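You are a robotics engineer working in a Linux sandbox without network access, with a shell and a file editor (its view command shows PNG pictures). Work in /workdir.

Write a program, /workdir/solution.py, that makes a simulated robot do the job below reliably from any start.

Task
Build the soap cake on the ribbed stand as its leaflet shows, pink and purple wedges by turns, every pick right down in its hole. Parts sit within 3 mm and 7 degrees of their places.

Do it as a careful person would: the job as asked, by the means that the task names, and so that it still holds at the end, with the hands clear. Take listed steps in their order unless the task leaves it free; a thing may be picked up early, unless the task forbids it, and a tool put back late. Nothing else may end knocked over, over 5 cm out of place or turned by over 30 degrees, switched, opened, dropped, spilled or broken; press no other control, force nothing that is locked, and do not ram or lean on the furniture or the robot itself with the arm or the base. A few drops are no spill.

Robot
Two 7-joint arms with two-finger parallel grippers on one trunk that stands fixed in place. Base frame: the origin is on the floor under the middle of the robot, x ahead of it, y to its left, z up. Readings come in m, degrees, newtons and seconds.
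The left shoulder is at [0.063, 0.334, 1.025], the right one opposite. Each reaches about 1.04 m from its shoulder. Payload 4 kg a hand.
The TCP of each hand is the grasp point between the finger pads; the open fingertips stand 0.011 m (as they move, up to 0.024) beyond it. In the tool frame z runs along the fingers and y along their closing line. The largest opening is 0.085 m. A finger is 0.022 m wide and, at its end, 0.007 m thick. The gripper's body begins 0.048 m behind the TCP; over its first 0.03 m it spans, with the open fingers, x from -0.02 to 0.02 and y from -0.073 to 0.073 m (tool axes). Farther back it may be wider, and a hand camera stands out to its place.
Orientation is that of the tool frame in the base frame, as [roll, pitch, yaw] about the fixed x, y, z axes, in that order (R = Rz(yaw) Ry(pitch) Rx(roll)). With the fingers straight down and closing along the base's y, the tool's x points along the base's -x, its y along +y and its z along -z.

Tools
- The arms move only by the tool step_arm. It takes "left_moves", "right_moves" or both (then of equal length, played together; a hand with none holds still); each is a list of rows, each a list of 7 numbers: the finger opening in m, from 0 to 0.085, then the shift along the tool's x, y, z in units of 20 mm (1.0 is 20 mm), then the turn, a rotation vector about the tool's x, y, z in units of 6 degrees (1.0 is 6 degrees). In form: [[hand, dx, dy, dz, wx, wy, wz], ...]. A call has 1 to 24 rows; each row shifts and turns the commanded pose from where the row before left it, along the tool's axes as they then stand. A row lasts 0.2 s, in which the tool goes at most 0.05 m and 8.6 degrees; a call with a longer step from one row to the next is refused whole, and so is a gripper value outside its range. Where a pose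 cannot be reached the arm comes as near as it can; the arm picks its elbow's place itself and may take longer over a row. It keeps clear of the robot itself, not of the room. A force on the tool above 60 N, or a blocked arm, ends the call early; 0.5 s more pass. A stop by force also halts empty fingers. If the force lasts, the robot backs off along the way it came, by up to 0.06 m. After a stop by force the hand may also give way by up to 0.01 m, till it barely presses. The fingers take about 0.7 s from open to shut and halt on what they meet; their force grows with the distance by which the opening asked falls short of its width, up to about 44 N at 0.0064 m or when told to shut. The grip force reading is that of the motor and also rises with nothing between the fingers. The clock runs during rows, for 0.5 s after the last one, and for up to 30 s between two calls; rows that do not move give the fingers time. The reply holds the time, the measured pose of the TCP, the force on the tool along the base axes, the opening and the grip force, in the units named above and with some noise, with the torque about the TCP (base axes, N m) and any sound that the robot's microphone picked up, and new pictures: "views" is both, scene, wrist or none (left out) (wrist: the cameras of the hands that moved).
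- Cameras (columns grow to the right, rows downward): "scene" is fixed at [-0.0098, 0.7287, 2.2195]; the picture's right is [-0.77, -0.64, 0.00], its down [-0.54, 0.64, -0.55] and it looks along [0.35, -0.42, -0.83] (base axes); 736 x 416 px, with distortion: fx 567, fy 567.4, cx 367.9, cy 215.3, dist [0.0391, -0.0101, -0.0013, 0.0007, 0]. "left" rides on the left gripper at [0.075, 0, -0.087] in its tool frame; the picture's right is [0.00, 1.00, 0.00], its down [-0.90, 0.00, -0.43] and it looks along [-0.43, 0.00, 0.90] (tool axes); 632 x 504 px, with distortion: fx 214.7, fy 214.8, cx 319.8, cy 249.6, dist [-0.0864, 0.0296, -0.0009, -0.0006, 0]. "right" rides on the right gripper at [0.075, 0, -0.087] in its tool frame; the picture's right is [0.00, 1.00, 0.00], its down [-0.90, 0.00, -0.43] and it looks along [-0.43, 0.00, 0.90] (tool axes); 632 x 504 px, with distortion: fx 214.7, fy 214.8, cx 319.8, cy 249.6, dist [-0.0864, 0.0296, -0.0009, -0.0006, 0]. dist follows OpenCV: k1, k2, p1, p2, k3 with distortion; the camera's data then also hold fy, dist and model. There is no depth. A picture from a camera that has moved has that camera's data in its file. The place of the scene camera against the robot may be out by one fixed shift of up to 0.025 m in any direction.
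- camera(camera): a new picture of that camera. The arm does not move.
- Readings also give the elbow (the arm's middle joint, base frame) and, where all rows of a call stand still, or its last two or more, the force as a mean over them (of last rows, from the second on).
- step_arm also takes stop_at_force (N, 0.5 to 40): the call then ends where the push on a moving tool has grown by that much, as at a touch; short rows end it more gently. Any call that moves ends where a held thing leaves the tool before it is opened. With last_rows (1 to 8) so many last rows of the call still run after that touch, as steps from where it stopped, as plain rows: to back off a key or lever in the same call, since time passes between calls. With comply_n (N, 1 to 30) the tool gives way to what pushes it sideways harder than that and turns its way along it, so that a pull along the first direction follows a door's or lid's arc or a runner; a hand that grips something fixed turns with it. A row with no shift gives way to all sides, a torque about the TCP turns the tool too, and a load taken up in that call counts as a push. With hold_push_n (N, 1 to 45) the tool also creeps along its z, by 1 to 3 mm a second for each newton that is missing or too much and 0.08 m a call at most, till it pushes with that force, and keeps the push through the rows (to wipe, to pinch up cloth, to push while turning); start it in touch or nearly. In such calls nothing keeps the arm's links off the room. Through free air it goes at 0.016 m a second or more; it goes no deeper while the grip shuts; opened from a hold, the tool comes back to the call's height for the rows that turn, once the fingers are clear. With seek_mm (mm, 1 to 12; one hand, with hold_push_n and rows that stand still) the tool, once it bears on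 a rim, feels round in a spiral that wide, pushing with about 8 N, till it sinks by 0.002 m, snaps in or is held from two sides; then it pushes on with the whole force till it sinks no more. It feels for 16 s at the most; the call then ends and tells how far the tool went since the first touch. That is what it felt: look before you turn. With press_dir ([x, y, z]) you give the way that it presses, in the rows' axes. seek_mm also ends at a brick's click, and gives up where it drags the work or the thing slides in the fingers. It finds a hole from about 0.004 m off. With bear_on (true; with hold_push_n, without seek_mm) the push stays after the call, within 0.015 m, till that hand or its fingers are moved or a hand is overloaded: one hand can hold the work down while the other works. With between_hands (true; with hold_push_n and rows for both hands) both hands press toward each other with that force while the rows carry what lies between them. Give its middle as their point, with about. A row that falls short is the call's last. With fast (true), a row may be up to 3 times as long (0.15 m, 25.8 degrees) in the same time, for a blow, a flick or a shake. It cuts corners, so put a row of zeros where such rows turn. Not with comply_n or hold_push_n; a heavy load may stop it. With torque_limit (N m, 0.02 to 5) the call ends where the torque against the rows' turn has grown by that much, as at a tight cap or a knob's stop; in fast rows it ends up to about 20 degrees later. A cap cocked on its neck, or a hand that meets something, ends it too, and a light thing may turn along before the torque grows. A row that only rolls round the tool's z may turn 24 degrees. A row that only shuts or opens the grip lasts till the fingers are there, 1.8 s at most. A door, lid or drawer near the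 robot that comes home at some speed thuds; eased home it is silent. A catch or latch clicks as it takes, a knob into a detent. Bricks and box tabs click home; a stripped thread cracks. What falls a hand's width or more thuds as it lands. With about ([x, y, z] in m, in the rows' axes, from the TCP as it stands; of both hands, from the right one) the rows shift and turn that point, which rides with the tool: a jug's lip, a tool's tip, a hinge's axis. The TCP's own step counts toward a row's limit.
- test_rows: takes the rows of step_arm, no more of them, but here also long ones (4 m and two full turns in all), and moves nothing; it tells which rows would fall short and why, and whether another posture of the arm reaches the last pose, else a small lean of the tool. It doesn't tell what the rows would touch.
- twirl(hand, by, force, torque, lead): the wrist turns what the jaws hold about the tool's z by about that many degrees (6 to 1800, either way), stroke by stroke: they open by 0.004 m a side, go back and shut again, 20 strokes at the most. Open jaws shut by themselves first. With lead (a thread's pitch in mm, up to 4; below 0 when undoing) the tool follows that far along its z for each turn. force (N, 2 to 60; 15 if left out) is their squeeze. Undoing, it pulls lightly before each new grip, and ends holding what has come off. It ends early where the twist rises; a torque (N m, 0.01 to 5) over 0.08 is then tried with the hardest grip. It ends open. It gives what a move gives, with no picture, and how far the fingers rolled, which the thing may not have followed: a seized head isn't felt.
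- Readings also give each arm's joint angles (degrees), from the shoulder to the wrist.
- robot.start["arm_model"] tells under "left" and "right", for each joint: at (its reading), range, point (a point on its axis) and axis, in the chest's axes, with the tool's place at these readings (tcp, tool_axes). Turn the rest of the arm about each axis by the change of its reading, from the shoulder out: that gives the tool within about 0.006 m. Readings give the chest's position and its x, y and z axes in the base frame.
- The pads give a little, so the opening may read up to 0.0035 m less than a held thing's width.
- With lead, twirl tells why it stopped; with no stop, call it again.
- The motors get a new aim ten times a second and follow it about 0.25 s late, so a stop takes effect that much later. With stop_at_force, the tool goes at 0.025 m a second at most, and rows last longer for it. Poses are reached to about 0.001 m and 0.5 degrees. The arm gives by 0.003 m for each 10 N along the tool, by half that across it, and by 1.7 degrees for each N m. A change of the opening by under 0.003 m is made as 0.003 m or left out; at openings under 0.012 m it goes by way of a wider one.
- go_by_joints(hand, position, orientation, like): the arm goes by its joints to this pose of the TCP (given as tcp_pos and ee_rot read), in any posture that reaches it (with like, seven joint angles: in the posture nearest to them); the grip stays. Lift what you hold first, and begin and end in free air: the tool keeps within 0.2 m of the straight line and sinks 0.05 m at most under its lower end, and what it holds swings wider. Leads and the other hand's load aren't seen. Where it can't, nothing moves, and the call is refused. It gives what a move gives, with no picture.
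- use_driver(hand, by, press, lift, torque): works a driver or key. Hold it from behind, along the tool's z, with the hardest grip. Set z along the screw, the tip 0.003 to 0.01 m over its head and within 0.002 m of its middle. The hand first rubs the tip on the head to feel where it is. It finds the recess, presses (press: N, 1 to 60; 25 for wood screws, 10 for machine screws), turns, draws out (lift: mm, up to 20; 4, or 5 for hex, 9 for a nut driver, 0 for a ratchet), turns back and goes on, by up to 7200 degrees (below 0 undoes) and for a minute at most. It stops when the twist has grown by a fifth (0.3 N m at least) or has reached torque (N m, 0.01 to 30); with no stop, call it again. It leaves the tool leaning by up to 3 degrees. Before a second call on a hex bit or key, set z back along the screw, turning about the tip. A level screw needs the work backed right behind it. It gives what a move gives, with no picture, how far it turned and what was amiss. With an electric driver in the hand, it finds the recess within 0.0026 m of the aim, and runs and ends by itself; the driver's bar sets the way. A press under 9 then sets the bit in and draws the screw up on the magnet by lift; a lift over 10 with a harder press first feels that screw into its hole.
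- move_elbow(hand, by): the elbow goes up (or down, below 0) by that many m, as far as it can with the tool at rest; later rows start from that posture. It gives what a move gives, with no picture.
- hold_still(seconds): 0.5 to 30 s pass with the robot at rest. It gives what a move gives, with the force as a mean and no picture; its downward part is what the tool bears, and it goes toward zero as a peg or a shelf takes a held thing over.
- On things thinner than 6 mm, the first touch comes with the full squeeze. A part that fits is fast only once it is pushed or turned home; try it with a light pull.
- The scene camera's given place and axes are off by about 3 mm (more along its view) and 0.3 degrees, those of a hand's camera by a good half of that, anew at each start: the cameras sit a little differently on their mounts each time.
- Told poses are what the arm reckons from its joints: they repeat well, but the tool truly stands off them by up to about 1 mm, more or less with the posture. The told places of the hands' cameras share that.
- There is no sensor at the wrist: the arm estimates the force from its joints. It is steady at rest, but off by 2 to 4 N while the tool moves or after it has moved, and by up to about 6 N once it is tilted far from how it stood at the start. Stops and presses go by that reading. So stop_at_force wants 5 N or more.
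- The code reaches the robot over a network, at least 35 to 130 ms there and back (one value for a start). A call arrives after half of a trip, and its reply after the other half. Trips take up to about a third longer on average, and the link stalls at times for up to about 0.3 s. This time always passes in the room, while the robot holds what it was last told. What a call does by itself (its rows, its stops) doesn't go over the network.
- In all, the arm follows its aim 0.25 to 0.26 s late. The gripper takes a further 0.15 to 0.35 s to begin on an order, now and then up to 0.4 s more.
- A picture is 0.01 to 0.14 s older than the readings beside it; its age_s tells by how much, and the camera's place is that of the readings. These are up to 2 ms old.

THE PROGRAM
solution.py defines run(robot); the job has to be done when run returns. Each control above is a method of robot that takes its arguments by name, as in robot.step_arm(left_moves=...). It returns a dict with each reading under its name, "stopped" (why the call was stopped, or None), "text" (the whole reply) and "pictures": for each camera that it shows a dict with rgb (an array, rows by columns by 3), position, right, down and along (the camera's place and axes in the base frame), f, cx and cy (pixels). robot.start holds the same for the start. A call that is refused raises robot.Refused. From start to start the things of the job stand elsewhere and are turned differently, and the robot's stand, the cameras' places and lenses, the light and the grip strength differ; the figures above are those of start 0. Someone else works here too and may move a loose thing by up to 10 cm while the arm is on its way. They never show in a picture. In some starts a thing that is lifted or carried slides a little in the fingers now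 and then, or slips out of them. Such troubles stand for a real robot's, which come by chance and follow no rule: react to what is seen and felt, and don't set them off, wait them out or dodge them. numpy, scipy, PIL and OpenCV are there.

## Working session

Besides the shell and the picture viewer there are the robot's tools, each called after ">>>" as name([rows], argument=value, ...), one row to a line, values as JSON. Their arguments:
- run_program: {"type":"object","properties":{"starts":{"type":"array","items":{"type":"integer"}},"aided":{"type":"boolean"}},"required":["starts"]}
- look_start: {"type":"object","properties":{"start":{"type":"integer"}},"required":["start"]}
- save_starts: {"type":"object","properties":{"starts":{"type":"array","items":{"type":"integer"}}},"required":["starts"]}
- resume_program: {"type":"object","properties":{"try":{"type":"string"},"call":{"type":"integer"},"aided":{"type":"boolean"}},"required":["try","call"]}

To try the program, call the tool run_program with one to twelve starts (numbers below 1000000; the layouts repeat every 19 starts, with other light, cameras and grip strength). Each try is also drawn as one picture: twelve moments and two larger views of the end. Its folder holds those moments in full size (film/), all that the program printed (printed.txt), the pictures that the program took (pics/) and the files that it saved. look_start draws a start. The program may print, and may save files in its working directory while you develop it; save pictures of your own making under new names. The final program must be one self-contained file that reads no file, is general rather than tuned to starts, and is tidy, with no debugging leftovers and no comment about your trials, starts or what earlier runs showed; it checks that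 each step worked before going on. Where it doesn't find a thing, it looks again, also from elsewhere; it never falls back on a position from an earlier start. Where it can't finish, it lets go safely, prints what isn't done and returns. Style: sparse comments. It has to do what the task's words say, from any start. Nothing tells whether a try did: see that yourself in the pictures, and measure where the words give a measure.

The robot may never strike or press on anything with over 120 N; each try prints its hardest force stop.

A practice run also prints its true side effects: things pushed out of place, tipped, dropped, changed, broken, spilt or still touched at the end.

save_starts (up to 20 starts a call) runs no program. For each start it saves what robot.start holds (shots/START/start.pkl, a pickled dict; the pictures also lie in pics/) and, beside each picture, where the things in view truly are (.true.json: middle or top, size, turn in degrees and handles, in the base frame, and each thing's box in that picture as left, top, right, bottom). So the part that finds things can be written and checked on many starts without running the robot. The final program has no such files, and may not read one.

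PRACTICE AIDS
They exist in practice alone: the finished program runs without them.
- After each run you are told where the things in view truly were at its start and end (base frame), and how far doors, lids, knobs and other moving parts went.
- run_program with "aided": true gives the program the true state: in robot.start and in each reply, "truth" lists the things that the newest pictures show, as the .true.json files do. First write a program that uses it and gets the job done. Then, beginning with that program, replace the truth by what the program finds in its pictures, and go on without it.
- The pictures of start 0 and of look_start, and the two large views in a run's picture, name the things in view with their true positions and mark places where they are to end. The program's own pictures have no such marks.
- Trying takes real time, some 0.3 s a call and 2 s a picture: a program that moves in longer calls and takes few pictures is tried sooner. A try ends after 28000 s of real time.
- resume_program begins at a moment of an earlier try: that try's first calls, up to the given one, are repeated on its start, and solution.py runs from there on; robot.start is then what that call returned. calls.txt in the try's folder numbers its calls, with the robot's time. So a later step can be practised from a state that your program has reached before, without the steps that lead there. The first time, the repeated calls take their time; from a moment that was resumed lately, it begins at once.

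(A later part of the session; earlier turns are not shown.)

View /workdir/v/sc0.png

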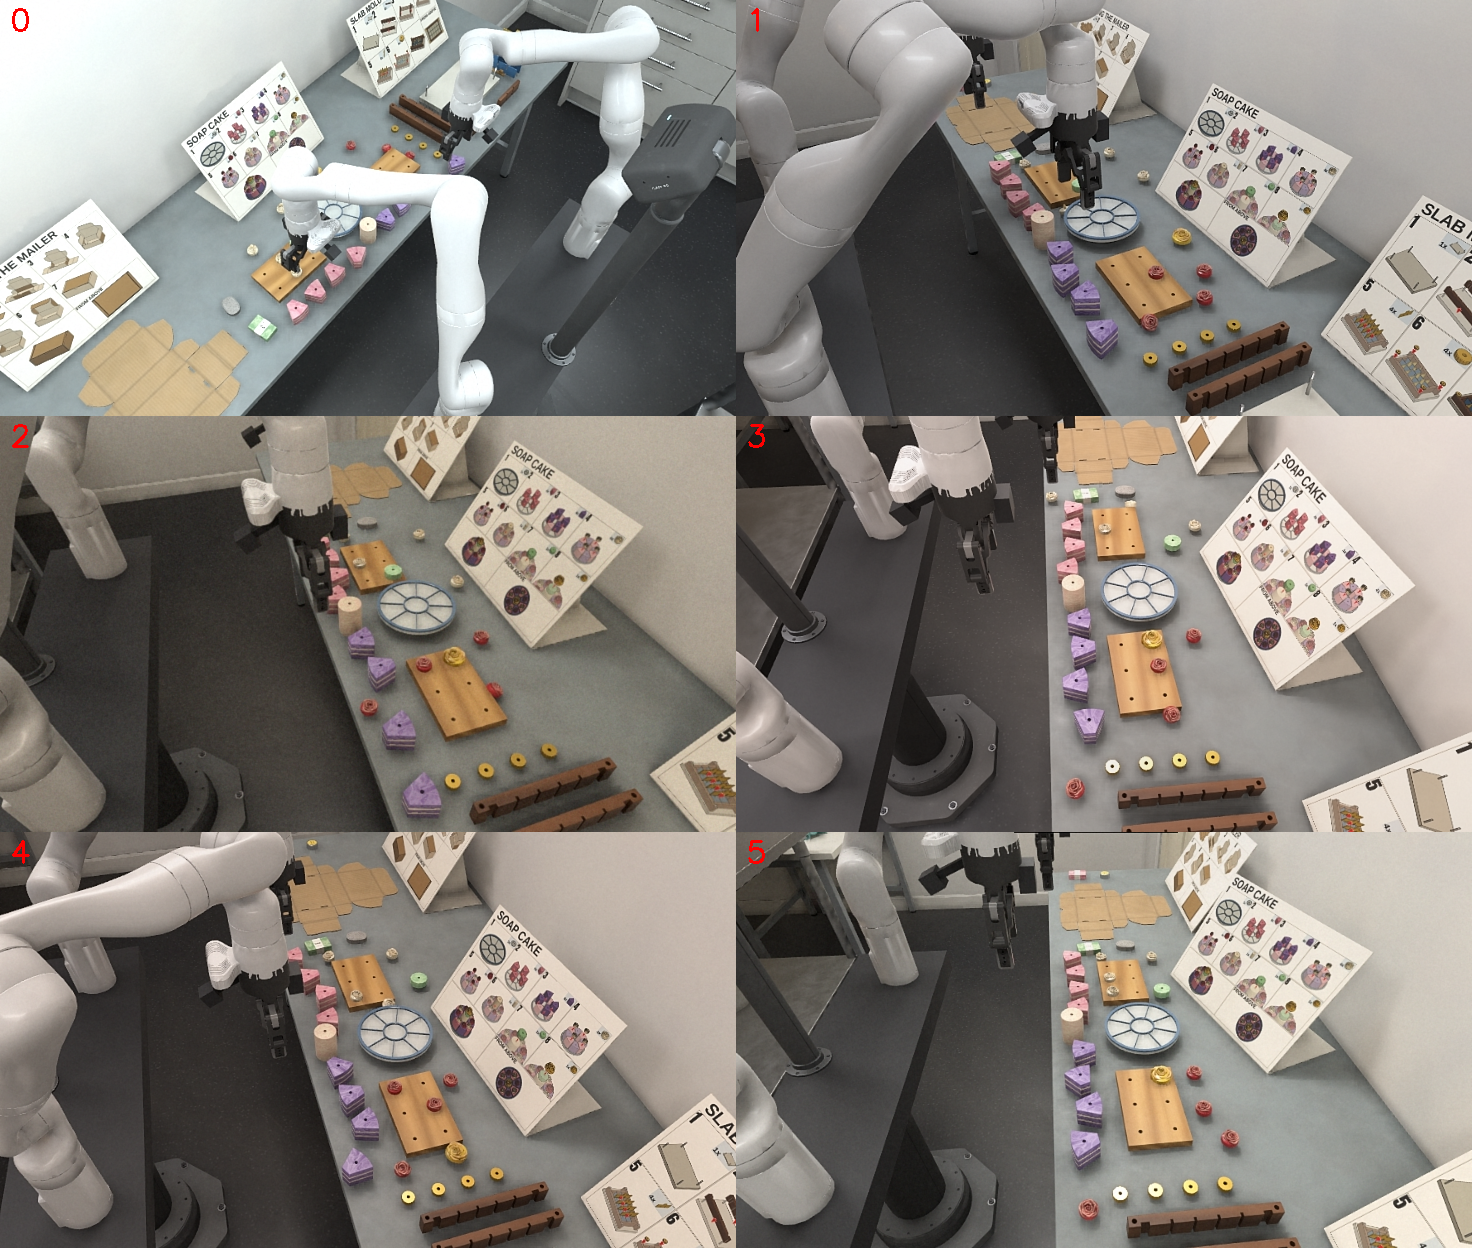

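View /workdir/v/sc1.png

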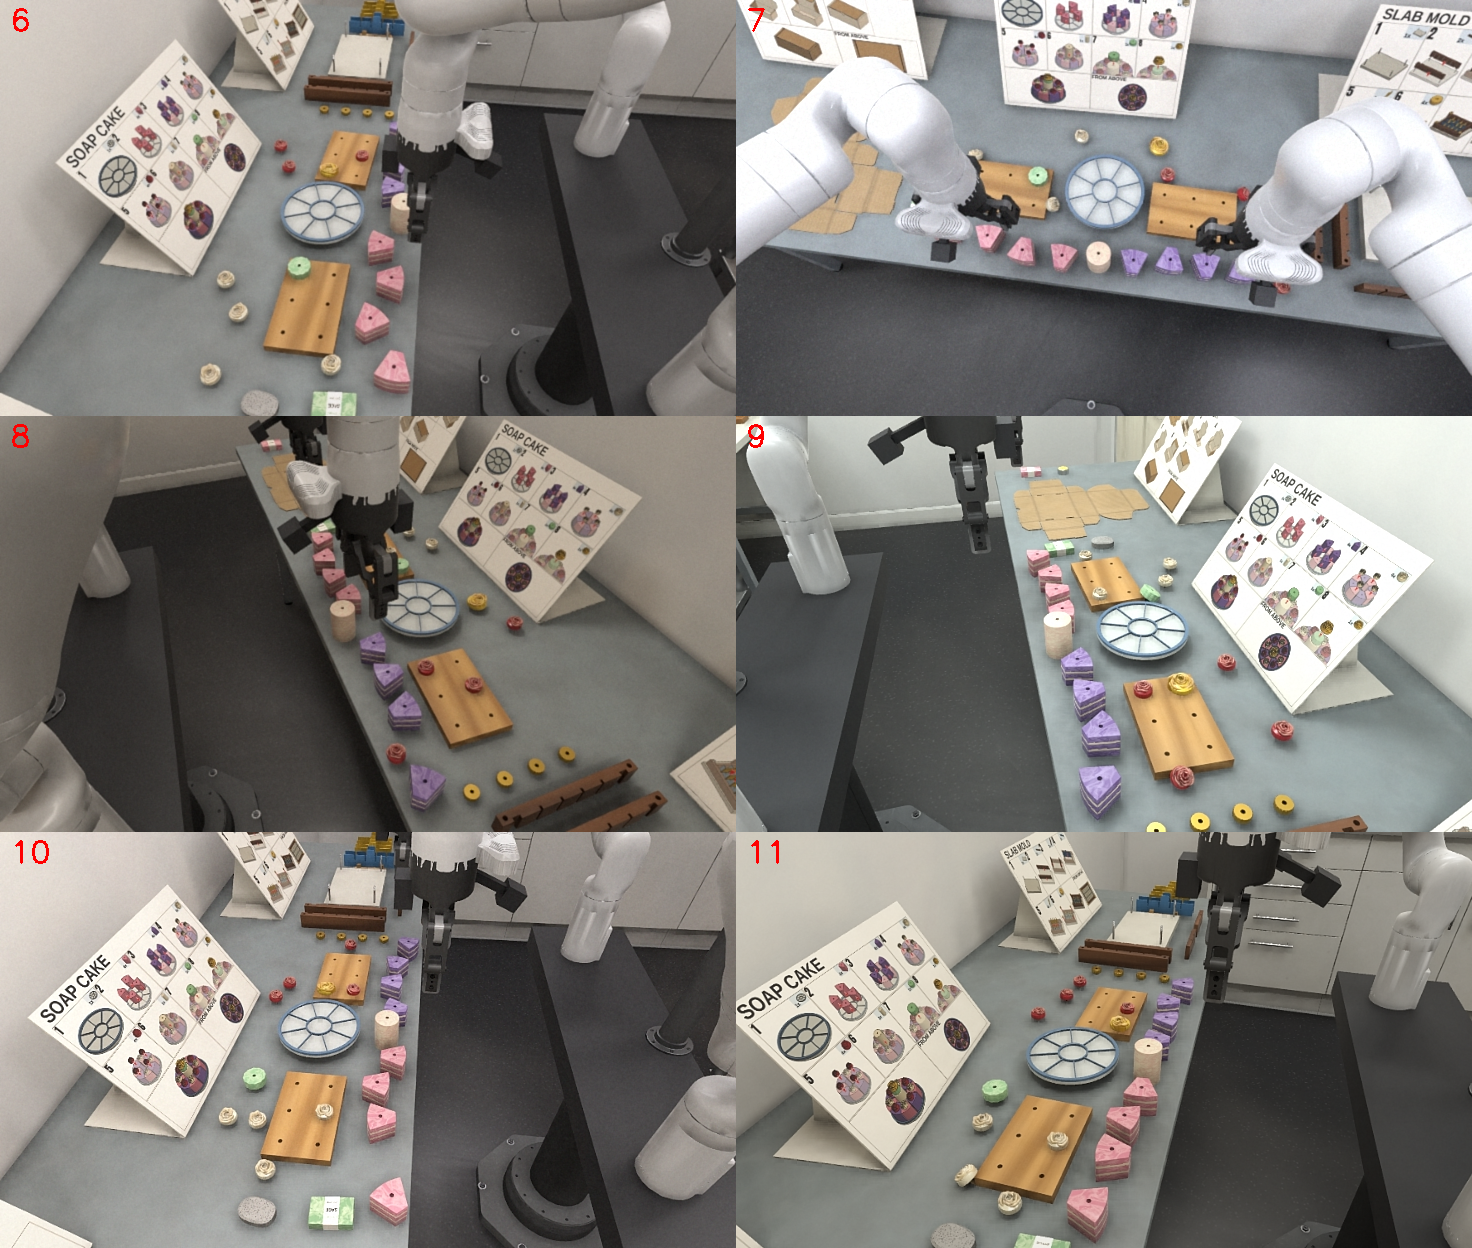

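View /workdir/v/sc2.png

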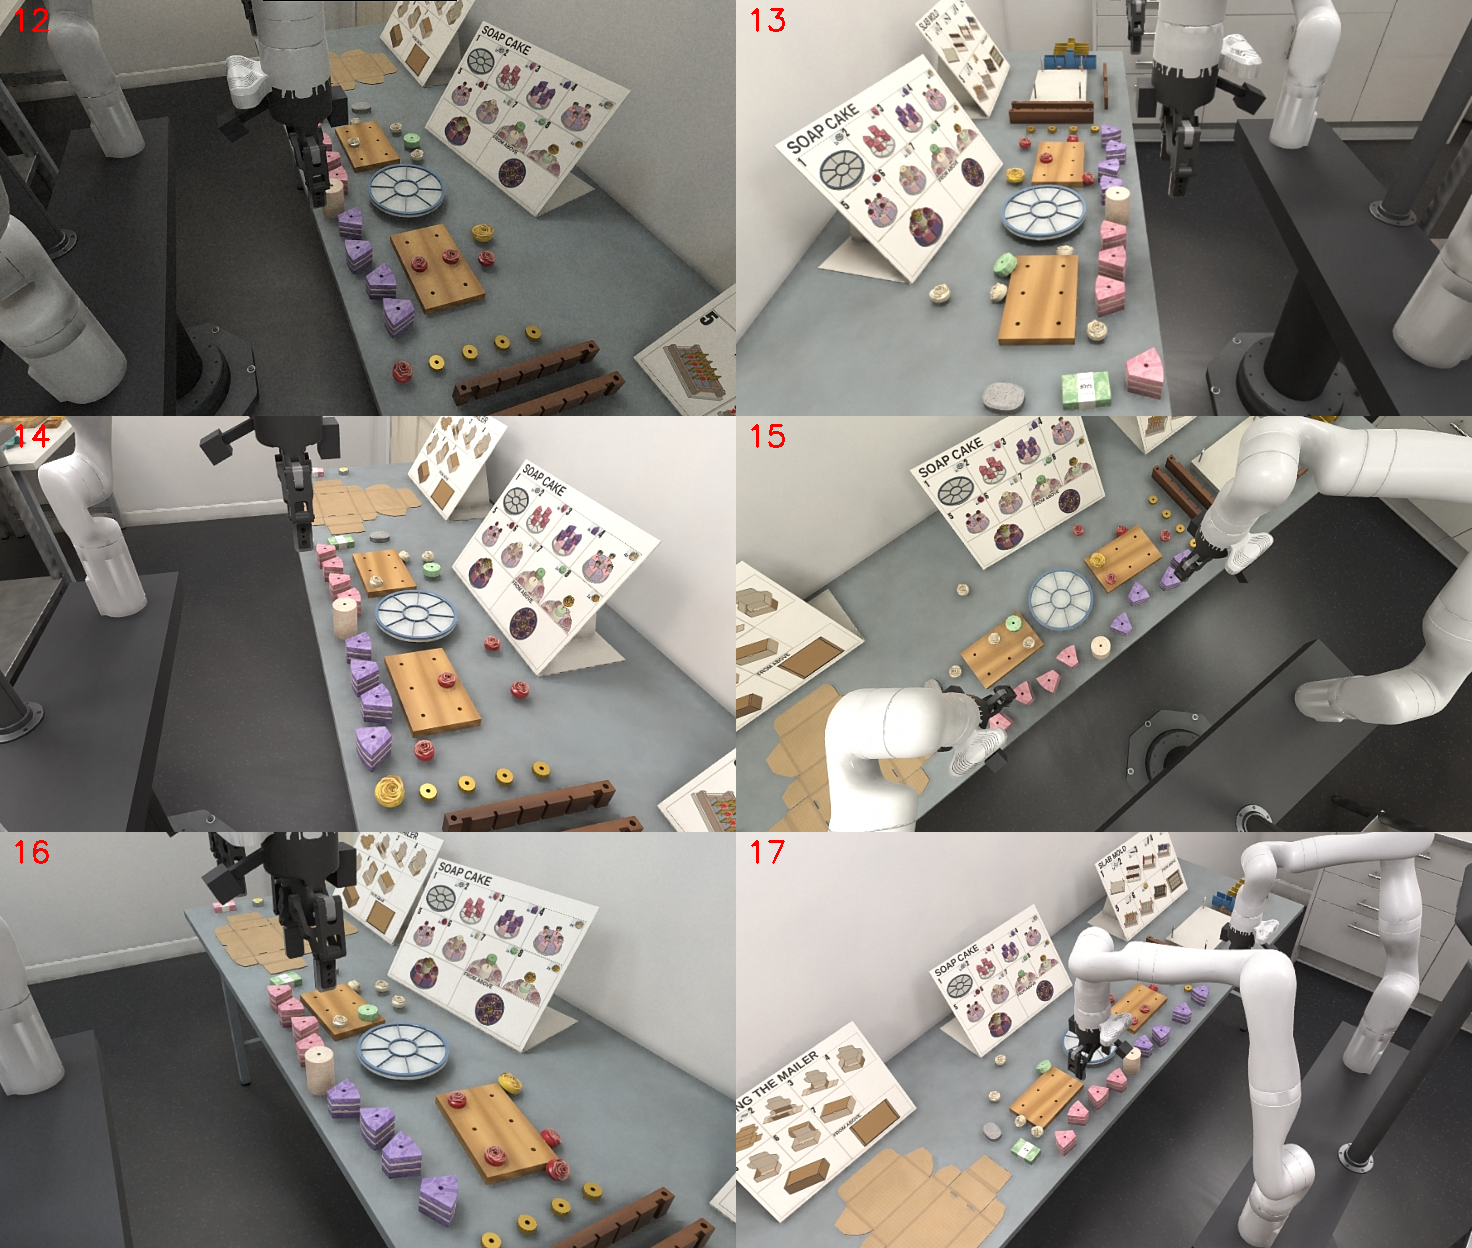

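```bash
cd /workdir; python -c "
import json,glob
for s in range(19):
    T={}
    for f in glob.glob(f'shots/{s}/pics/*.true.json'):
        for t in json.load(open(f))['things']:
            T[(t['name'],tuple(t['centre']))]=t
    print('start',s,len(T))
    for k in sorted(T): t=T[k]; print('   ',t['name'],t['centre'],t['yaw'],t['tilt'],{a:b for a,b in t.items() if a not in('name','centre','yaw','tilt','box','size','foot_top_z')})
" > v/truth.txt; grep -c . v/truth.txt; grep -v wedge v/truth.txt | awk '{$1=$1};1' | head -180
```

```text
323
start 0 16
cream soap peony [0.637, 0.285, 0.761] -23.0 0 {}
cream soap peony [0.703, 0.282, 0.761] 117.0 0 {}
cream soap peony [0.79, 0.314, 0.755] -73.0 0 {}
cream soap peony [0.828, 0.152, 0.755] -80.0 0 {}
red soap peony [0.52, -0.252, 0.755] 108.0 0 {}
red soap peony [0.652, -0.272, 0.752] 26.0 40 {}
red soap peony [0.73, -0.248, 0.753] -45.0 42 {}
red soap peony [0.829, -0.179, 0.755] 88.0 0 {}
start 1 16
cream soap peony [0.622, 0.3, 0.755] 81.0 0 {}
cream soap peony [0.634, 0.049, 0.757] -42.0 160 {}
cream soap peony [0.858, 0.256, 0.755] -110.0 0 {}
cream soap peony [0.879, 0.101, 0.755] 22.0 0 {}
red soap peony [0.627, -0.361, 0.752] 8.0 41 {}
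red soap peony [0.705, -0.255, 0.761] 120.0 0 {}
red soap peony [0.755, -0.357, 0.755] -63.0 0 {}
red soap peony [0.8, -0.29, 0.755] -118.0 0 {}
start 2 16
cream soap peony [0.671, 0.119, 0.761] -21.0 0 {}
cream soap peony [0.673, 0.269, 0.755] 56.0 180 {}
cream soap peony [0.873, 0.206, 0.755] 7.0 0 {}
cream soap peony [0.876, -0.021, 0.755] -130.0 0 {}
red soap peony [0.552, -0.31, 0.755] 126.0 0 {}
red soap peony [0.688, -0.25, 0.761] -90.0 0 {}
red soap peony [0.791, -0.344, 0.753] 85.0 41 {}
red soap peony [0.836, -0.213, 0.755] -132.0 0 {}
start 3 16
cream soap peony [0.498, 0.41, 0.755] 171.0 0 {}
cream soap peony [0.634, 0.247, 0.761] -20.0 0 {}
cream soap peony [0.716, 0.353, 0.753] 152.0 42 {}
cream soap peony [0.873, 0.245, 0.755] 100.0 0 {}
red soap peony [0.518, -0.421, 0.755] -23.0 0 {}
red soap peony [0.7, -0.19, 0.761] 122.0 0 {}
red soap peony [0.708, -0.296, 0.753] -121.0 41 {}
red soap peony [0.79, -0.119, 0.755] -106.0 0 {}
start 4 16
cream soap peony [0.661, 0.252, 0.755] 15.0 0 {}
cream soap peony [0.689, 0.069, 0.761] -90.0 0 {}
cream soap peony [0.761, 0.029, 0.752] 6.0 40 {}
cream soap peony [0.83, 0.215, 0.755] -121.0 0 {}
red soap peony [0.643, -0.43, 0.755] 69.0 0 {}
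red soap peony [0.689, -0.239, 0.761] -90.0 0 {}
red soap peony [0.755, -0.305, 0.761] 120.0 0 {}
red soap peony [0.816, -0.248, 0.755] 50.0 0 {}
start 5 16
cream soap peony [0.627, 0.351, 0.755] 117.0 0 {}
cream soap peony [0.639, 0.169, 0.761] -90.0 0 {}
cream soap peony [0.639, 0.235, 0.761] -20.0 0 {}
cream soap peony [0.775, 0.338, 0.755] -105.0 0 {}
red soap peony [0.531, -0.411, 0.755] 74.0 0 {}
red soap peony [0.772, -0.23, 0.755] -72.0 0 {}
red soap peony [0.778, -0.134, 0.755] -157.0 0 {}
red soap peony [0.8, -0.303, 0.755] -176.0 0 {}
start 6 16
cream soap peony [0.612, 0.349, 0.755] 42.0 0 {}
cream soap peony [0.792, 0.273, 0.755] -130.0 0 {}
cream soap peony [0.801, 0.39, 0.755] -64.0 0 {}
cream soap peony [0.839, 0.207, 0.755] 115.0 0 {}
red soap peony [0.513, -0.401, 0.755] 8.0 0 {}
red soap peony [0.633, -0.185, 0.761] -24.0 0 {}
red soap peony [0.801, -0.129, 0.755] 33.0 0 {}
red soap peony [0.84, -0.204, 0.755] -47.0 0 {}
start 7 16
cream soap peony [0.63, 0.348, 0.755] -63.0 0 {}
cream soap peony [0.647, 0.129, 0.753] 178.0 41 {}
cream soap peony [0.743, 0.327, 0.752] 117.0 41 {}
cream soap peony [0.826, 0.089, 0.755] -129.0 0 {}
red soap peony [0.531, -0.38, 0.755] -23.0 0 {}
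red soap peony [0.631, -0.29, 0.753] -52.0 42 {}
red soap peony [0.731, -0.293, 0.752] 113.0 40 {}
red soap peony [0.754, -0.122, 0.755] -168.0 0 {}
start 8 16
cream soap peony [0.681, 0.313, 0.755] -31.0 0 {}
cream soap peony [0.717, 0.18, 0.761] 117.0 0 {}
cream soap peony [0.805, 0.256, 0.755] -97.0 0 {}
cream soap peony [0.836, 0.18, 0.755] -93.0 0 {}
red soap peony [0.502, -0.337, 0.755] -98.0 0 {}
red soap peony [0.629, -0.194, 0.761] -93.0 0 {}
red soap peony [0.692, -0.263, 0.761] 117.0 0 {}
red soap peony [0.863, -0.148, 0.755] 128.0 0 {}
start 9 16
cream soap peony [0.641, 0.113, 0.761] -87.0 0 {}
cream soap peony [0.649, 0.298, 0.755] -64.0 0 {}
cream soap peony [0.799, 0.142, 0.755] 164.0 0 {}
cream soap peony [0.836, 0.214, 0.755] 94.0 0 {}
red soap peony [0.643, -0.194, 0.761] -92.0 0 {}
red soap peony [0.646, -0.366, 0.753] -129.0 42 {}
red soap peony [0.812, -0.155, 0.755] 2.0 0 {}
red soap peony [0.825, -0.324, 0.755] 146.0 0 {}
start 10 16
cream soap peony [0.639, 0.285, 0.761] -20.0 0 {}
cream soap peony [0.715, 0.407, 0.755] 136.0 0 {}
cream soap peony [0.757, 0.312, 0.755] -69.0 0 {}
cream soap peony [0.812, 0.311, 0.755] -96.0 0 {}
red soap peony [0.636, -0.079, 0.761] -89.0 0 {}
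red soap peony [0.671, -0.284, 0.755] -109.0 0 {}
red soap peony [0.796, -0.098, 0.755] 42.0 0 {}
red soap peony [0.816, -0.042, 0.755] -3.0 0 {}
start 11 16
cream soap peony [0.639, 0.335, 0.761] -20.0 0 {}
cream soap peony [0.663, 0.456, 0.755] 155.0 0 {}
cream soap peony [0.743, 0.428, 0.753] 37.0 43 {}
cream soap peony [0.774, 0.324, 0.755] 16.0 0 {}
red soap peony [0.633, -0.089, 0.761] -19.0 0 {}
red soap peony [0.78, -0.196, 0.755] -137.0 0 {}
red soap peony [0.789, -0.122, 0.755] 71.0 0 {}
red soap peony [0.82, -0.024, 0.755] 40.0 0 {}
start 12 16
cream soap peony [0.632, 0.138, 0.761] -20.0 0 {}
cream soap peony [0.668, 0.244, 0.753] -110.0 41 {}
cream soap peony [0.764, 0.179, 0.755] -168.0 0 {}
cream soap peony [0.771, 0.044, 0.755] -167.0 0 {}
red soap peony [0.525, -0.487, 0.755] -132.0 0 {}
red soap peony [0.635, -0.297, 0.761] -21.0 0 {}
red soap peony [0.701, -0.298, 0.761] 119.0 0 {}
red soap peony [0.768, -0.32, 0.755] -169.0 0 {}
start 13 16
cream soap peony [0.579, 0.317, 0.755] -63.0 0 {}
cream soap peony [0.641, 0.13, 0.753] -7.0 41 {}
cream soap peony [0.749, 0.231, 0.752] -97.0 40 {}
cream soap peony [0.849, 0.236, 0.755] -152.0 0 {}
red soap peony [0.601, -0.127, 0.753] -90.0 40 {}
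red soap peony [0.645, -0.314, 0.752] -5.0 40 {}
red soap peony [0.705, -0.205, 0.761] 120.0 0 {}
red soap peony [0.769, -0.295, 0.755] -90.0 0 {}
start 14 16
cream soap peony [0.505, 0.522, 0.755] -156.0 0 {}
cream soap peony [0.639, 0.269, 0.761] -90.0 0 {}
cream soap peony [0.743, 0.39, 0.752] -81.0 41 {}
cream soap peony [0.803, 0.37, 0.755] -144.0 0 {}
red soap peony [0.601, -0.221, 0.755] -44.0 0 {}
red soap peony [0.687, -0.085, 0.761] 120.0 0 {}
red soap peony [0.809, -0.131, 0.755] 172.0 0 {}
red soap peony [0.816, -0.001, 0.755] 9.0 0 {}
start 15 16
cream soap peony [0.65, 0.156, 0.761] -90.0 0 {}
cream soap peony [0.711, 0.353, 0.755] 114.0 0 {}
cream soap peony [0.716, 0.222, 0.761] 120.0 0 {}
cream soap peony [0.887, 0.208, 0.755] -49.0 0 {}
red soap peony [0.651, -0.13, 0.761] -94.0 0 {}
red soap peony [0.653, -0.336, 0.755] -123.0 0 {}
red soap peony [0.746, -0.249, 0.753] -87.0 41 {}
red soap peony [0.826, -0.153, 0.755] -126.0 0 {}
start 16 16
cream soap peony [0.627, 0.216, 0.761] -89.0 0 {}
cream soap peony [0.729, 0.36, 0.753] -140.0 41 {}
cream soap peony [0.783, 0.24, 0.755] -95.0 0 {}
cream soap peony [0.785, 0.323, 0.755] -89.0 0 {}
red soap peony [0.675, -0.231, 0.761] 39.0 0 {}
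red soap peony [0.7, -0.101, 0.761] -101.0 0 {}
red soap peony [0.747, -0.286, 0.752] 163.0 40 {}
red soap peony [0.782, -0.234, 0.752] 84.0 40 {}
start 17 16
cream soap peony [0.659, 0.451, 0.753] -178.0 41 {}
cream soap peony [0.72, 0.454, 0.752] 45.0 40 {}
cream soap peony [0.834, 0.439, 0.755] 9.0 0 {}
cream soap peony [0.916, 0.332, 0.755] 75.0 0 {}
red soap peony [0.689, -0.105, 0.761] -20.0 0 {}
red soap peony [0.689, -0.039, 0.761] -90.0 0 {}
red soap peony [0.728, -0.211, 0.753] 69.0 41 {}
red soap peony [0.811, -0.079, 0.755] 88.0 0 {}
start 18 16
cream soap peony [0.705, 0.285, 0.761] 120.0 0 {}
cream soap peony [0.751, 0.41, 0.755] 3.0 0 {}
cream soap peony [0.798, 0.311, 0.755] -101.0 0 {}
cream soap peony [0.824, 0.243, 0.755] 129.0 0 {}
red soap peony [0.527, -0.351, 0.755] -64.0 0 {}
red soap peony [0.601, -0.149, 0.752] -100.0 41 {}
red soap peony [0.817, -0.013, 0.755] -154.0 0 {}
red soap peony [0.852, -0.127, 0.755] -20.0 0 {}
```

```bash
cd /workdir; cat > base.py <<'EOF'
import numpy as np, cv2, pickle
from scipy.spatial.transform import Rotation as Rot
DOWN = np.diag([-1., 1., -1.])
def rz(a): return Rot.from_euler('z', a, degrees=True).as_matrix()
def ry(a): return Rot.from_euler('y', a, degrees=True).as_matrix()
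def rx(a): return Rot.from_euler('x', a, degrees=True).as_matrix()
class Arm:
    def __init__(s, robot, name):
        s.robot, s.name = robot, name
        s.take(robot.start); s.grip = 0.085
    def take(s, r):
        s.r = r
        s.p = np.array(r[s.name+'_tcp_pos']); s.R = Rot.from_euler('xyz', r[s.name+'_ee_rot'], degrees=True).as_matrix()
        s.w = r[s.name+'_gripper_width']; s.F = np.array(r[s.name+'_force'])
    def rows(s, p, R, step=0.04, turn=8, p0=None, R0=None):
        p0 = s.p if p0 is None else p0; R0 = s.R if R0 is None else R0
        rv = Rot.from_matrix(R0.T@R).as_rotvec()
        n = max(1, int(np.ceil(max(np.linalg.norm(p-p0)/step, np.degrees(np.linalg.norm(rv))/turn))))
        out = []; Rk = R0
        for k in range(n):
            out.append([s.grip]+list(Rk.T@(p-p0)/n/0.02)+list(np.degrees(rv)/n/6))
            Rk = Rk@Rot.from_rotvec(rv/n).as_matrix()
        return [[float(x) for x in r] for r in out]
    def play(s, rows, **kw):
        for i in range(0, len(rows), 24):
            r = s.robot.step_arm(**{s.name+'_moves': rows[i:i+24]}, **kw); s.take(r)
            if r['stopped']: print('stopped', r['stopped']); break
        return r
    def go(s, p, R=None, step=0.04, **kw):
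        p = np.array(p, float); R = s.R if R is None else R
        r = s.play(s.rows(p, R, step), **kw)
        print(s.name, 'go', p.round(4), 'err mm', ((s.p-p)*1000).round(1), 'deg', np.degrees(Rot.from_matrix(R.T@s.R).as_rotvec()).round(2), 't', r['time_s'], r[s.name+'_joint angles'], s.F)
        return r
    def jaw(s, w):
        s.grip = w; return s.play([[w,0,0,0,0,0,0]])
    def pic(s):
        r = s.robot.camera(camera=s.name)
        return r['pictures'][s.name]
EOF
cat > ex1.py <<'EOF'
def run(robot):
    L, R = Arm(robot,'left'), Arm(robot,'right')
    print(robot.start.get('truth'))
    L.go([0.5,0.42,1.05])
    R.go([0.70,0.0,1.08], DOWN); r=robot.camera(camera='right'); print({k:v for k,v in r.items() if k!='pictures'})
    R.go([0.86,0.0,1.0], ry(-25)@DOWN); R.pic()
    R.go([0.86,0.0,0.95], ry(-25)@DOWN); R.pic()
    R.go([0.86,0.08,1.0], ry(-25)@DOWN); R.pic()
    R.go([0.86,-0.08,1.0], ry(-25)@DOWN); R.pic()
    R.go([0.74,0.05,0.95], DOWN); R.pic()
    R.go([0.74,0.05,0.85], DOWN); R.pic()
    R.go([0.6,0.05,0.87], DOWN); R.pic()
    R.go([0.6,-0.1,0.83], DOWN); R.pic()
    R.go([0.72,-0.2,0.83], DOWN); R.pic()
    R.go([0.8,-0.2,0.83], DOWN); R.pic()
    robot.camera(camera='scene')
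EOF
cat base.py ex1.py > solution.py
python -c "
import pickle,cv2
d=pickle.load(open('shots/13/start.pkl','rb'))
im=d['pictures']['scene']['rgb'][40:300,30:280,::-1]
cv2.imwrite('v/a.png',cv2.resize(im,None,fx=4,fy=4,interpolation=cv2.INTER_CUBIC))"
```

```text
(no output)
```

>>> run_program(starts=[0], aided=true)

```text
start 0: the program ran to its end; ended at 29 s after 24 calls; force stops 0; side effects: none; picture: runs/003_start0/film.png
truly, at the start (base frame, m): pink soap wedge middle [0.534, 0.138, 0.762], turned -44.0 degrees; cream soap peony middle [0.828, 0.152, 0.755], turned -80.0 degrees; pink soap wedge middle [0.551, 0.222, 0.762], turned 178.0 degrees; cream soap peony middle [0.637, 0.285, 0.761], turned -23.0 degrees; pink soap wedge middle [0.547, 0.297, 0.762], turned 3.0 degrees; cream soap peony middle [0.79, 0.314, 0.755], turned -73.0 degrees; pink soap wedge middle [0.555, 0.373, 0.762], turned 176.0 degrees; cream soap peony middle [0.703, 0.282, 0.761], turned 117.0 degrees; purple soap wedge middle [0.547, -0.017, 0.762], turned -2.0 degrees; red soap peony middle [0.73, -0.248, 0.753], turned -45.0 degrees; purple soap wedge middle [0.551, -0.092, 0.762], turned 178.0 degrees; red soap peony middle [0.652, -0.272, 0.752], turned 26.0 degrees; purple soap wedge middle [0.546, -0.17, 0.762], turned 1.0 degrees; red soap peony middle [0.52, -0.252, 0.755], turned 108.0 degrees; purple soap wedge middle [0.509, -0.332, 0.762], turned 40.0 degrees; red soap peony middle [0.829, -0.179, 0.755], turned 88.0 degrees
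truly, at the end (base frame, m): pink soap wedge middle [0.534, 0.138, 0.762], turned -44.0 degrees; cream soap peony middle [0.828, 0.152, 0.755], turned -80.0 degrees; pink soap wedge middle [0.551, 0.222, 0.762], turned 178.0 degrees; cream soap peony middle [0.637, 0.285, 0.761], turned -23.0 degrees; pink soap wedge middle [0.547, 0.297, 0.762], turned 3.0 degrees; cream soap peony middle [0.79, 0.314, 0.755], turned -73.0 degrees; pink soap wedge middle [0.555, 0.373, 0.762], turned 176.0 degrees; cream soap peony middle [0.703, 0.282, 0.761], turned 117.0 degrees; purple soap wedge middle [0.547, -0.017, 0.762], turned -2.0 degrees; red soap peony middle [0.73, -0.248, 0.753], turned -45.0 degrees; purple soap wedge middle [0.551, -0.092, 0.762], turned 178.0 degrees; red soap peony middle [0.652, -0.272, 0.752], turned 26.0 degrees; purple soap wedge middle [0.546, -0.17, 0.762], turned 1.0 degrees; red soap peony middle [0.52, -0.252, 0.755], turned 108.0 degrees; purple soap wedge middle [0.509, -0.332, 0.762], turned 40.0 degrees; red soap peony middle [0.829, -0.179, 0.755], turned 88.0 degrees
z': [0.74, 0.785]}, {'name': 'red soap peony', 'centre': [0.73, -0.248, 0.753], 'size': [0.033, 0.033, 0.03], 'yaw': -45.0, 'tilt': 42, 'foot_top_z': [0.726, 0.779]}, {'name': 'purple soap wedge', 'centre': [0.551, -0.092, 0.762], 'size': [0.05, 0.058, 0.045], 'yaw': 178.0, 'tilt': 0, 'foot_top_z': [0.74, 0.785]}, {'name': 'red soap peony', 'centre': [0.652, -0.272, 0.752], 'size': [0.033, 0.033, 0.03], 'yaw': 26.0, 'tilt': 40, 'foot_top_z': [0.726, 0.778]}, {'name': 'purple soap wedge', 'centre': [0.546, -0.17, 0.762], 'size': [0.05, 0.058, 0.045], 'yaw': 1.0, 'tilt': 0, 'foot_top_z': [0.74, 0.785]}, {'name': 'red soap peony', 'centre': [0.52, -0.252, 0.755], 'size':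 [0.033, 0.033, 0.03], 'yaw': 108.0, 'tilt': 0, 'foot_top_z': [0.74, 0.77]}, {'name': 'purple soap wedge', 'centre': [0.509, -0.332, 0.762], 'size': [0.05, 0.058, 0.045], 'yaw': 40.0, 'tilt': 0, 'foot_top_z': [0.74, 0.785]}, {'name': 'red soap peony', 'centre': [0.829, -0.179, 0.755], 'size': [0.033, 0.033, 0.03], 'yaw': 88.0, 'tilt': 0, 'foot_top_z': [0.74, 0.77]}]}
right go [0.86 0.   1.  ] err mm [-227.6  -40.4   76.4] deg [-0.2  24.9   0.04] t 4.7 [26.6, 60.7, -31.9, 1.1, 31.5, 118.1, 152.7] [-0.1 -0.6  0.3]
right go [0.86 0.   0.95] err mm [-188.8  -33.5  102.8] deg [-0.1  19.8   0.02] t 12.2 [27.0, 62.1, 15.4, 1.1, -12.8, 112.1, 154.4] [-2.8 -1.2 -0.2]
right go [0.86 0.08 1.  ] err mm [-185.1 -111.3   50.7] deg [-0.59 19.3   0.1 ] t 13.7 [27.0, 62.0, 15.7, 1.7, -13.3, 111.0, 154.5] [-1.  -0.5 -0.3]
right go [ 0.86 -0.08  1.  ] err mm [-140.4   35.8   37.7] deg [-0.23 13.8  -0.07] t 17.3 [25.8, 63.5, 29.8, 1.5, -24.8, 104.9, 156.8] [-1.8 -0.6  0.1]
right go [0.74 0.05 0.95] err mm [-20.  -91.5  82.7] deg [ -0.6  -10.9   -0.06] t 18.9 [25.8, 63.8, 29.6, 1.6, -25.0, 104.6, 156.6] [-1.  -2.2  1.4]
right go [0.74 0.05 0.85] err mm [-19.9 -82.4 162. ] deg [-0.5  -9.9  -0.04] t 20.4 [26.6, 65.1, 31.9, 2.6, -27.5, 103.4, 156.1] [-0.9 -1.9  0.5]
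right go [0.6  0.05 0.87] err mm [1.  0.7 0.8] deg [-0.2 -0.3  0.1] t 22.6 [45.5, 58.7, 30.8, 47.1, -26.5, 79.0, 156.8] [ 0.8 -1.8  0. ]
right go [ 0.6  -0.1   0.83] err mm [-0.6 -0.1 -0.3] deg [-0.1  0.3 -0.1] t 24.2 [31.3, 49.5, 16.7, 72.4, -14.8, 60.4, 167.3] [-0.8 -1.   0.4]
right go [ 0.72 -0.2   0.83] err mm [0.1 1.2 1.5] deg [ 0.1 -0.3 -0.2] t 26.5 [14.1, 61.3, 8.7, 44.7, -7.8, 74.2, 172.4] [ 0.5 -0.7 -0.7]
right go [ 0.8  -0.2   0.83] err mm [-25.3  -0.9  -0.9] deg [-0.  -0.   0.1] t 28.4 [10.3, 80.0, 8.7, 2.4, -8.6, 97.7, 170.0] [-2.3 -1.1  0.6]
```

```bash
cd /workdir; ls runs/003_start0 runs/003_start0/pics runs/003_start0/film; cut -c1-1500 runs/003_start0/printed.txt | head -4; head -30 runs/003_start0/calls.txt | cut -c1-300
```

```text
runs/003_start0:
calls.txt
film
film.png
pics
printed.txt
solution.py

runs/003_start0/film:
00_0s.png
01_12s.png
02_12s.png
03_17s.png
04_17s.png
05_23s.png
06_23s.png
07_28s.png
08_28s.png
09_29s.png
10_29s.png
11_29s.png

runs/003_start0/pics:
000_left.json
000_left.png
000_right.json
000_right.png
000_scene.json
000_scene.png
003_right.json
003_right.png
005_right.json
005_right.png
008_right.json
008_right.png
010_right.json
010_right.png
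013_right.json
013_right.png
015_right.json
015_right.png
017_right.json
017_right.png
020_right.json
020_right.png
022_right.json
022_right.png
024_right.json
024_right.png
027_right.json
027_right.png
028_scene.json
028_scene.png
[{'name': 'pink soap wedge', 'centre': [0.534, 0.138, 0.762], 'size': [0.05, 0.058, 0.045], 'yaw': -44.0, 'tilt': 0, 'foot_top_z': [0.74, 0.785]}, {'name': 'cream soap peony', 'centre': [0.828, 0.152, 0.755], 'size': [0.033, 0.033, 0.03], 'yaw': -80.0, 'tilt': 0, 'foot_top_z': [0.74, 0.77]}, {'name': 'pink soap wedge', 'centre': [0.551, 0.222, 0.762], 'size': [0.05, 0.058, 0.045], 'yaw': 178.0, 'tilt': 0, 'foot_top_z': [0.74, 0.785]}, {'name': 'cream soap peony', 'centre': [0.637, 0.285, 0.761], 'size': [0.033, 0.033, 0.03], 'yaw': -23.0, 'tilt': 0, 'foot_top_z': [0.746, 0.776]}, {'name': 'pink soap wedge', 'centre': [0.547, 0.297, 0.762], 'size': [0.05, 0.058, 0.045], 'yaw': 3.0, 'tilt': 0, 'foot_top_z': [0.74, 0.785]}, {'name': 'cream soap peony', 'centre': [0.79, 0.314, 0.755], 'size': [0.033, 0.033, 0.03], 'yaw': -73.0, 'tilt': 0, 'foot_top_z': [0.74, 0.77]}, {'name': 'pink soap wedge', 'centre': [0.555, 0.373, 0.762], 'size': [0.05, 0.058, 0.045], 'yaw': 176.0, 'tilt': 0, 'foot_top_z': [0.74, 0.785]}, {'name': 'cream soap peony', 'centre': [0.703, 0.282, 0.761], 'size': [0.033, 0.033, 0.03], 'yaw': 117.0, 'tilt': 0, 'foot_top_z': [0.746, 0.776]}, {'name': 'purple soap wedge', 'centre': [0.547, -0.017, 0.762], 'size': [0.05, 0.058, 0.045], 'yaw': -2.0, 'tilt': 0, 'foot_top_z': [0.74, 0.785]}, {'name': 'red soap peony', 'centre': [0.73, -0.248, 0.753], 'size': [0.033, 0.033, 0.03], 'yaw': -45.0, 'tilt': 42, 'foot_top_z': [0.726, 0.779]}, {'name': 'purple soap wedge', 'cent
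left go [0.5  0.42 1.05] err mm [-0.2  0.1 -0.6] deg [0.2 0.  0. ] t 1.2 [27.5, 27.5, 63.0, 83.5, -24.7, 83.8, -144.7] [-0.7 -0.8 -0.2]
right go [0.7  0.   1.08] err mm [-67.6 -40.1  -4.1] deg [-0.2 -0.1 -0. ] t 3.8 [26.6, 60.8, -31.9, 1.1, 31.5, 118.2, 152.7] [-0.2 -0.6  0.5]
{'stopped': None, 'text': 'taken', 'taken': '', 'truth': [{'name': 'pink soap wedge', 'centre': [0.534, 0.138, 0.762], 'size': [0.05, 0.058, 0.045], 'yaw': -44.0, 'tilt': 0, 'foot_top_z': [0.74, 0.785]}, {'name': 'cream soap peony', 'centre': [0.828, 0.152, 0.755], 'size': [0.033, 0.033, 0.03], 'yaw': -80.0, 'tilt': 0, 'foot_top_z': [0.74, 0.77]}, {'name': 'pink soap wedge', 'centre': [0.551, 0.222, 0.762], 'size': [0.05, 0.058, 0.045], 'yaw': 178.0, 'tilt': 0, 'foot_top_z': [0.74, 0.785]}, {'name': 'cream soap peony', 'centre': [0.637, 0.285, 0.761], 'size': [0.033, 0.033, 0.03], 'yaw': -23.0, 'tilt': 0, 'foot_top_z': [0.746, 0.776]}, {'name': 'pink soap wedge', 'centre': [0.547, 0.297, 0.762], 'size': [0.05, 0.058, 0.045], 'yaw': 3.0, 'tilt': 0, 'foot_top_z': [0.74, 0.785]}, {'name': 'cream soap peony', 'centre': [0.79, 0.314, 0.755], 'size': [0.033, 0.033, 0.03], 'yaw': -73.0, 'tilt': 0, 'foot_top_z': [0.74, 0.77]}, {'name': 'pink soap wedge', 'centre': [0.555, 0.373, 0.762], 'size': [0.05, 0.058, 0.045], 'yaw': 176.0, 'tilt': 0, 'foot_top_z': [0.74, 0.785]}, {'name': 'cream soap peony', 'centre': [0.703, 0.282, 0.761], 'size': [0.033, 0.033, 0.03], 'yaw': 117.0, 'tilt': 0, 'foot_top_z': [0.746, 0.776]}, {'name': 'purple soap wedge', 'centre': [0.547, -0.017, 0.762], 'size': [0.05, 0.058, 0.045], 'yaw': -2.0, 'tilt': 0, 'foot_top_z': [0.74, 0.785]}, {'name': 'red soap peony', 'centre': [0.73, -0.248, 0.753], 'size': [0.033, 0.033, 0.03], 'yaw': -45.0, 'tilt': 42, 'foot_top
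1 1.2 s step_arm
2 3.8 s step_arm
3 3.9 s camera
4 4.7 s step_arm
5 4.8 s camera
6 12.2 s step_arm
7 12.2 s camera
8 13.7 s step_arm
9 13.7 s camera
10 17.3 s step_arm
11 17.4 s camera
12 18.9 s step_arm
13 18.9 s camera
14 20.4 s step_arm
15 20.5 s camera
16 22.6 s step_arm
17 22.7 s camera
18 24.2 s step_arm
19 24.3 s camera
20 26.5 s step_arm
21 26.6 s camera
22 28.4 s step_arm
23 28.5 s camera
24 28.6 s camera
```

View /workdir/runs/003_start0/film.png

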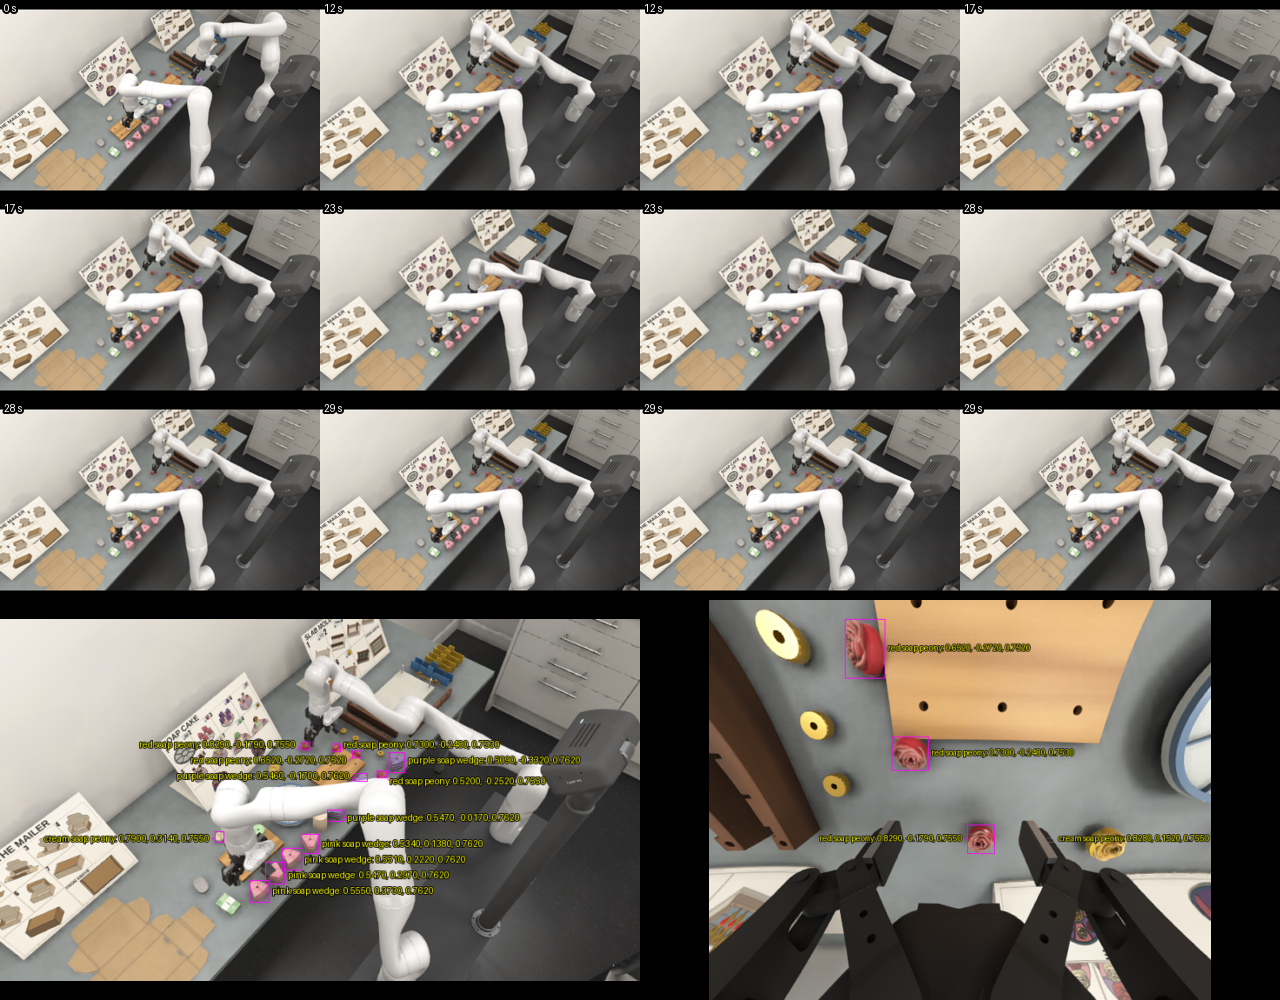

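View /workdir/v/a.png

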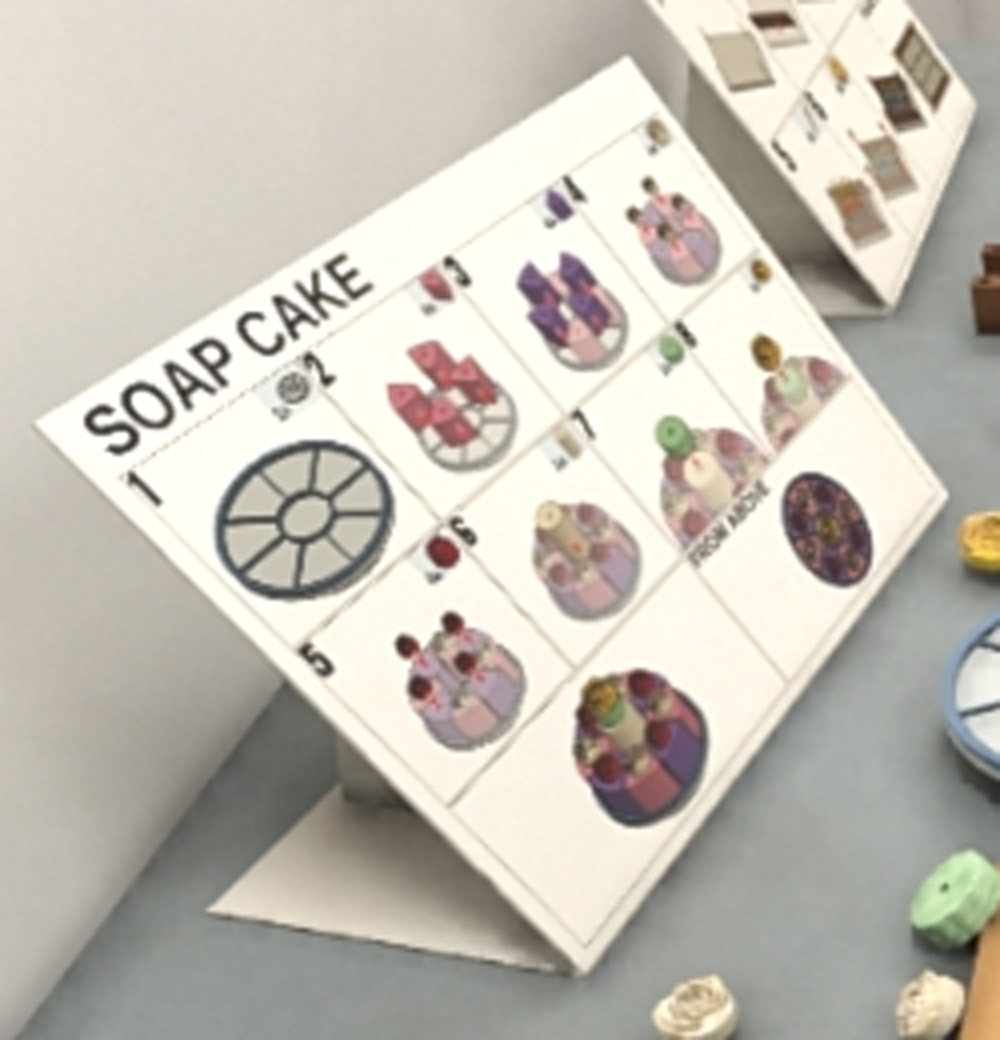

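```bash
cd /workdir; python -c "
import cv2,numpy as np
a=[cv2.imread(f'runs/003_start0/pics/{n}_right.png') for n in ('003','010','017','020','022','024')]
cv2.imwrite('v/a.png',np.vstack([np.hstack(a[:3]),np.hstack(a[3:])]))"
```

```text
(no output)
```

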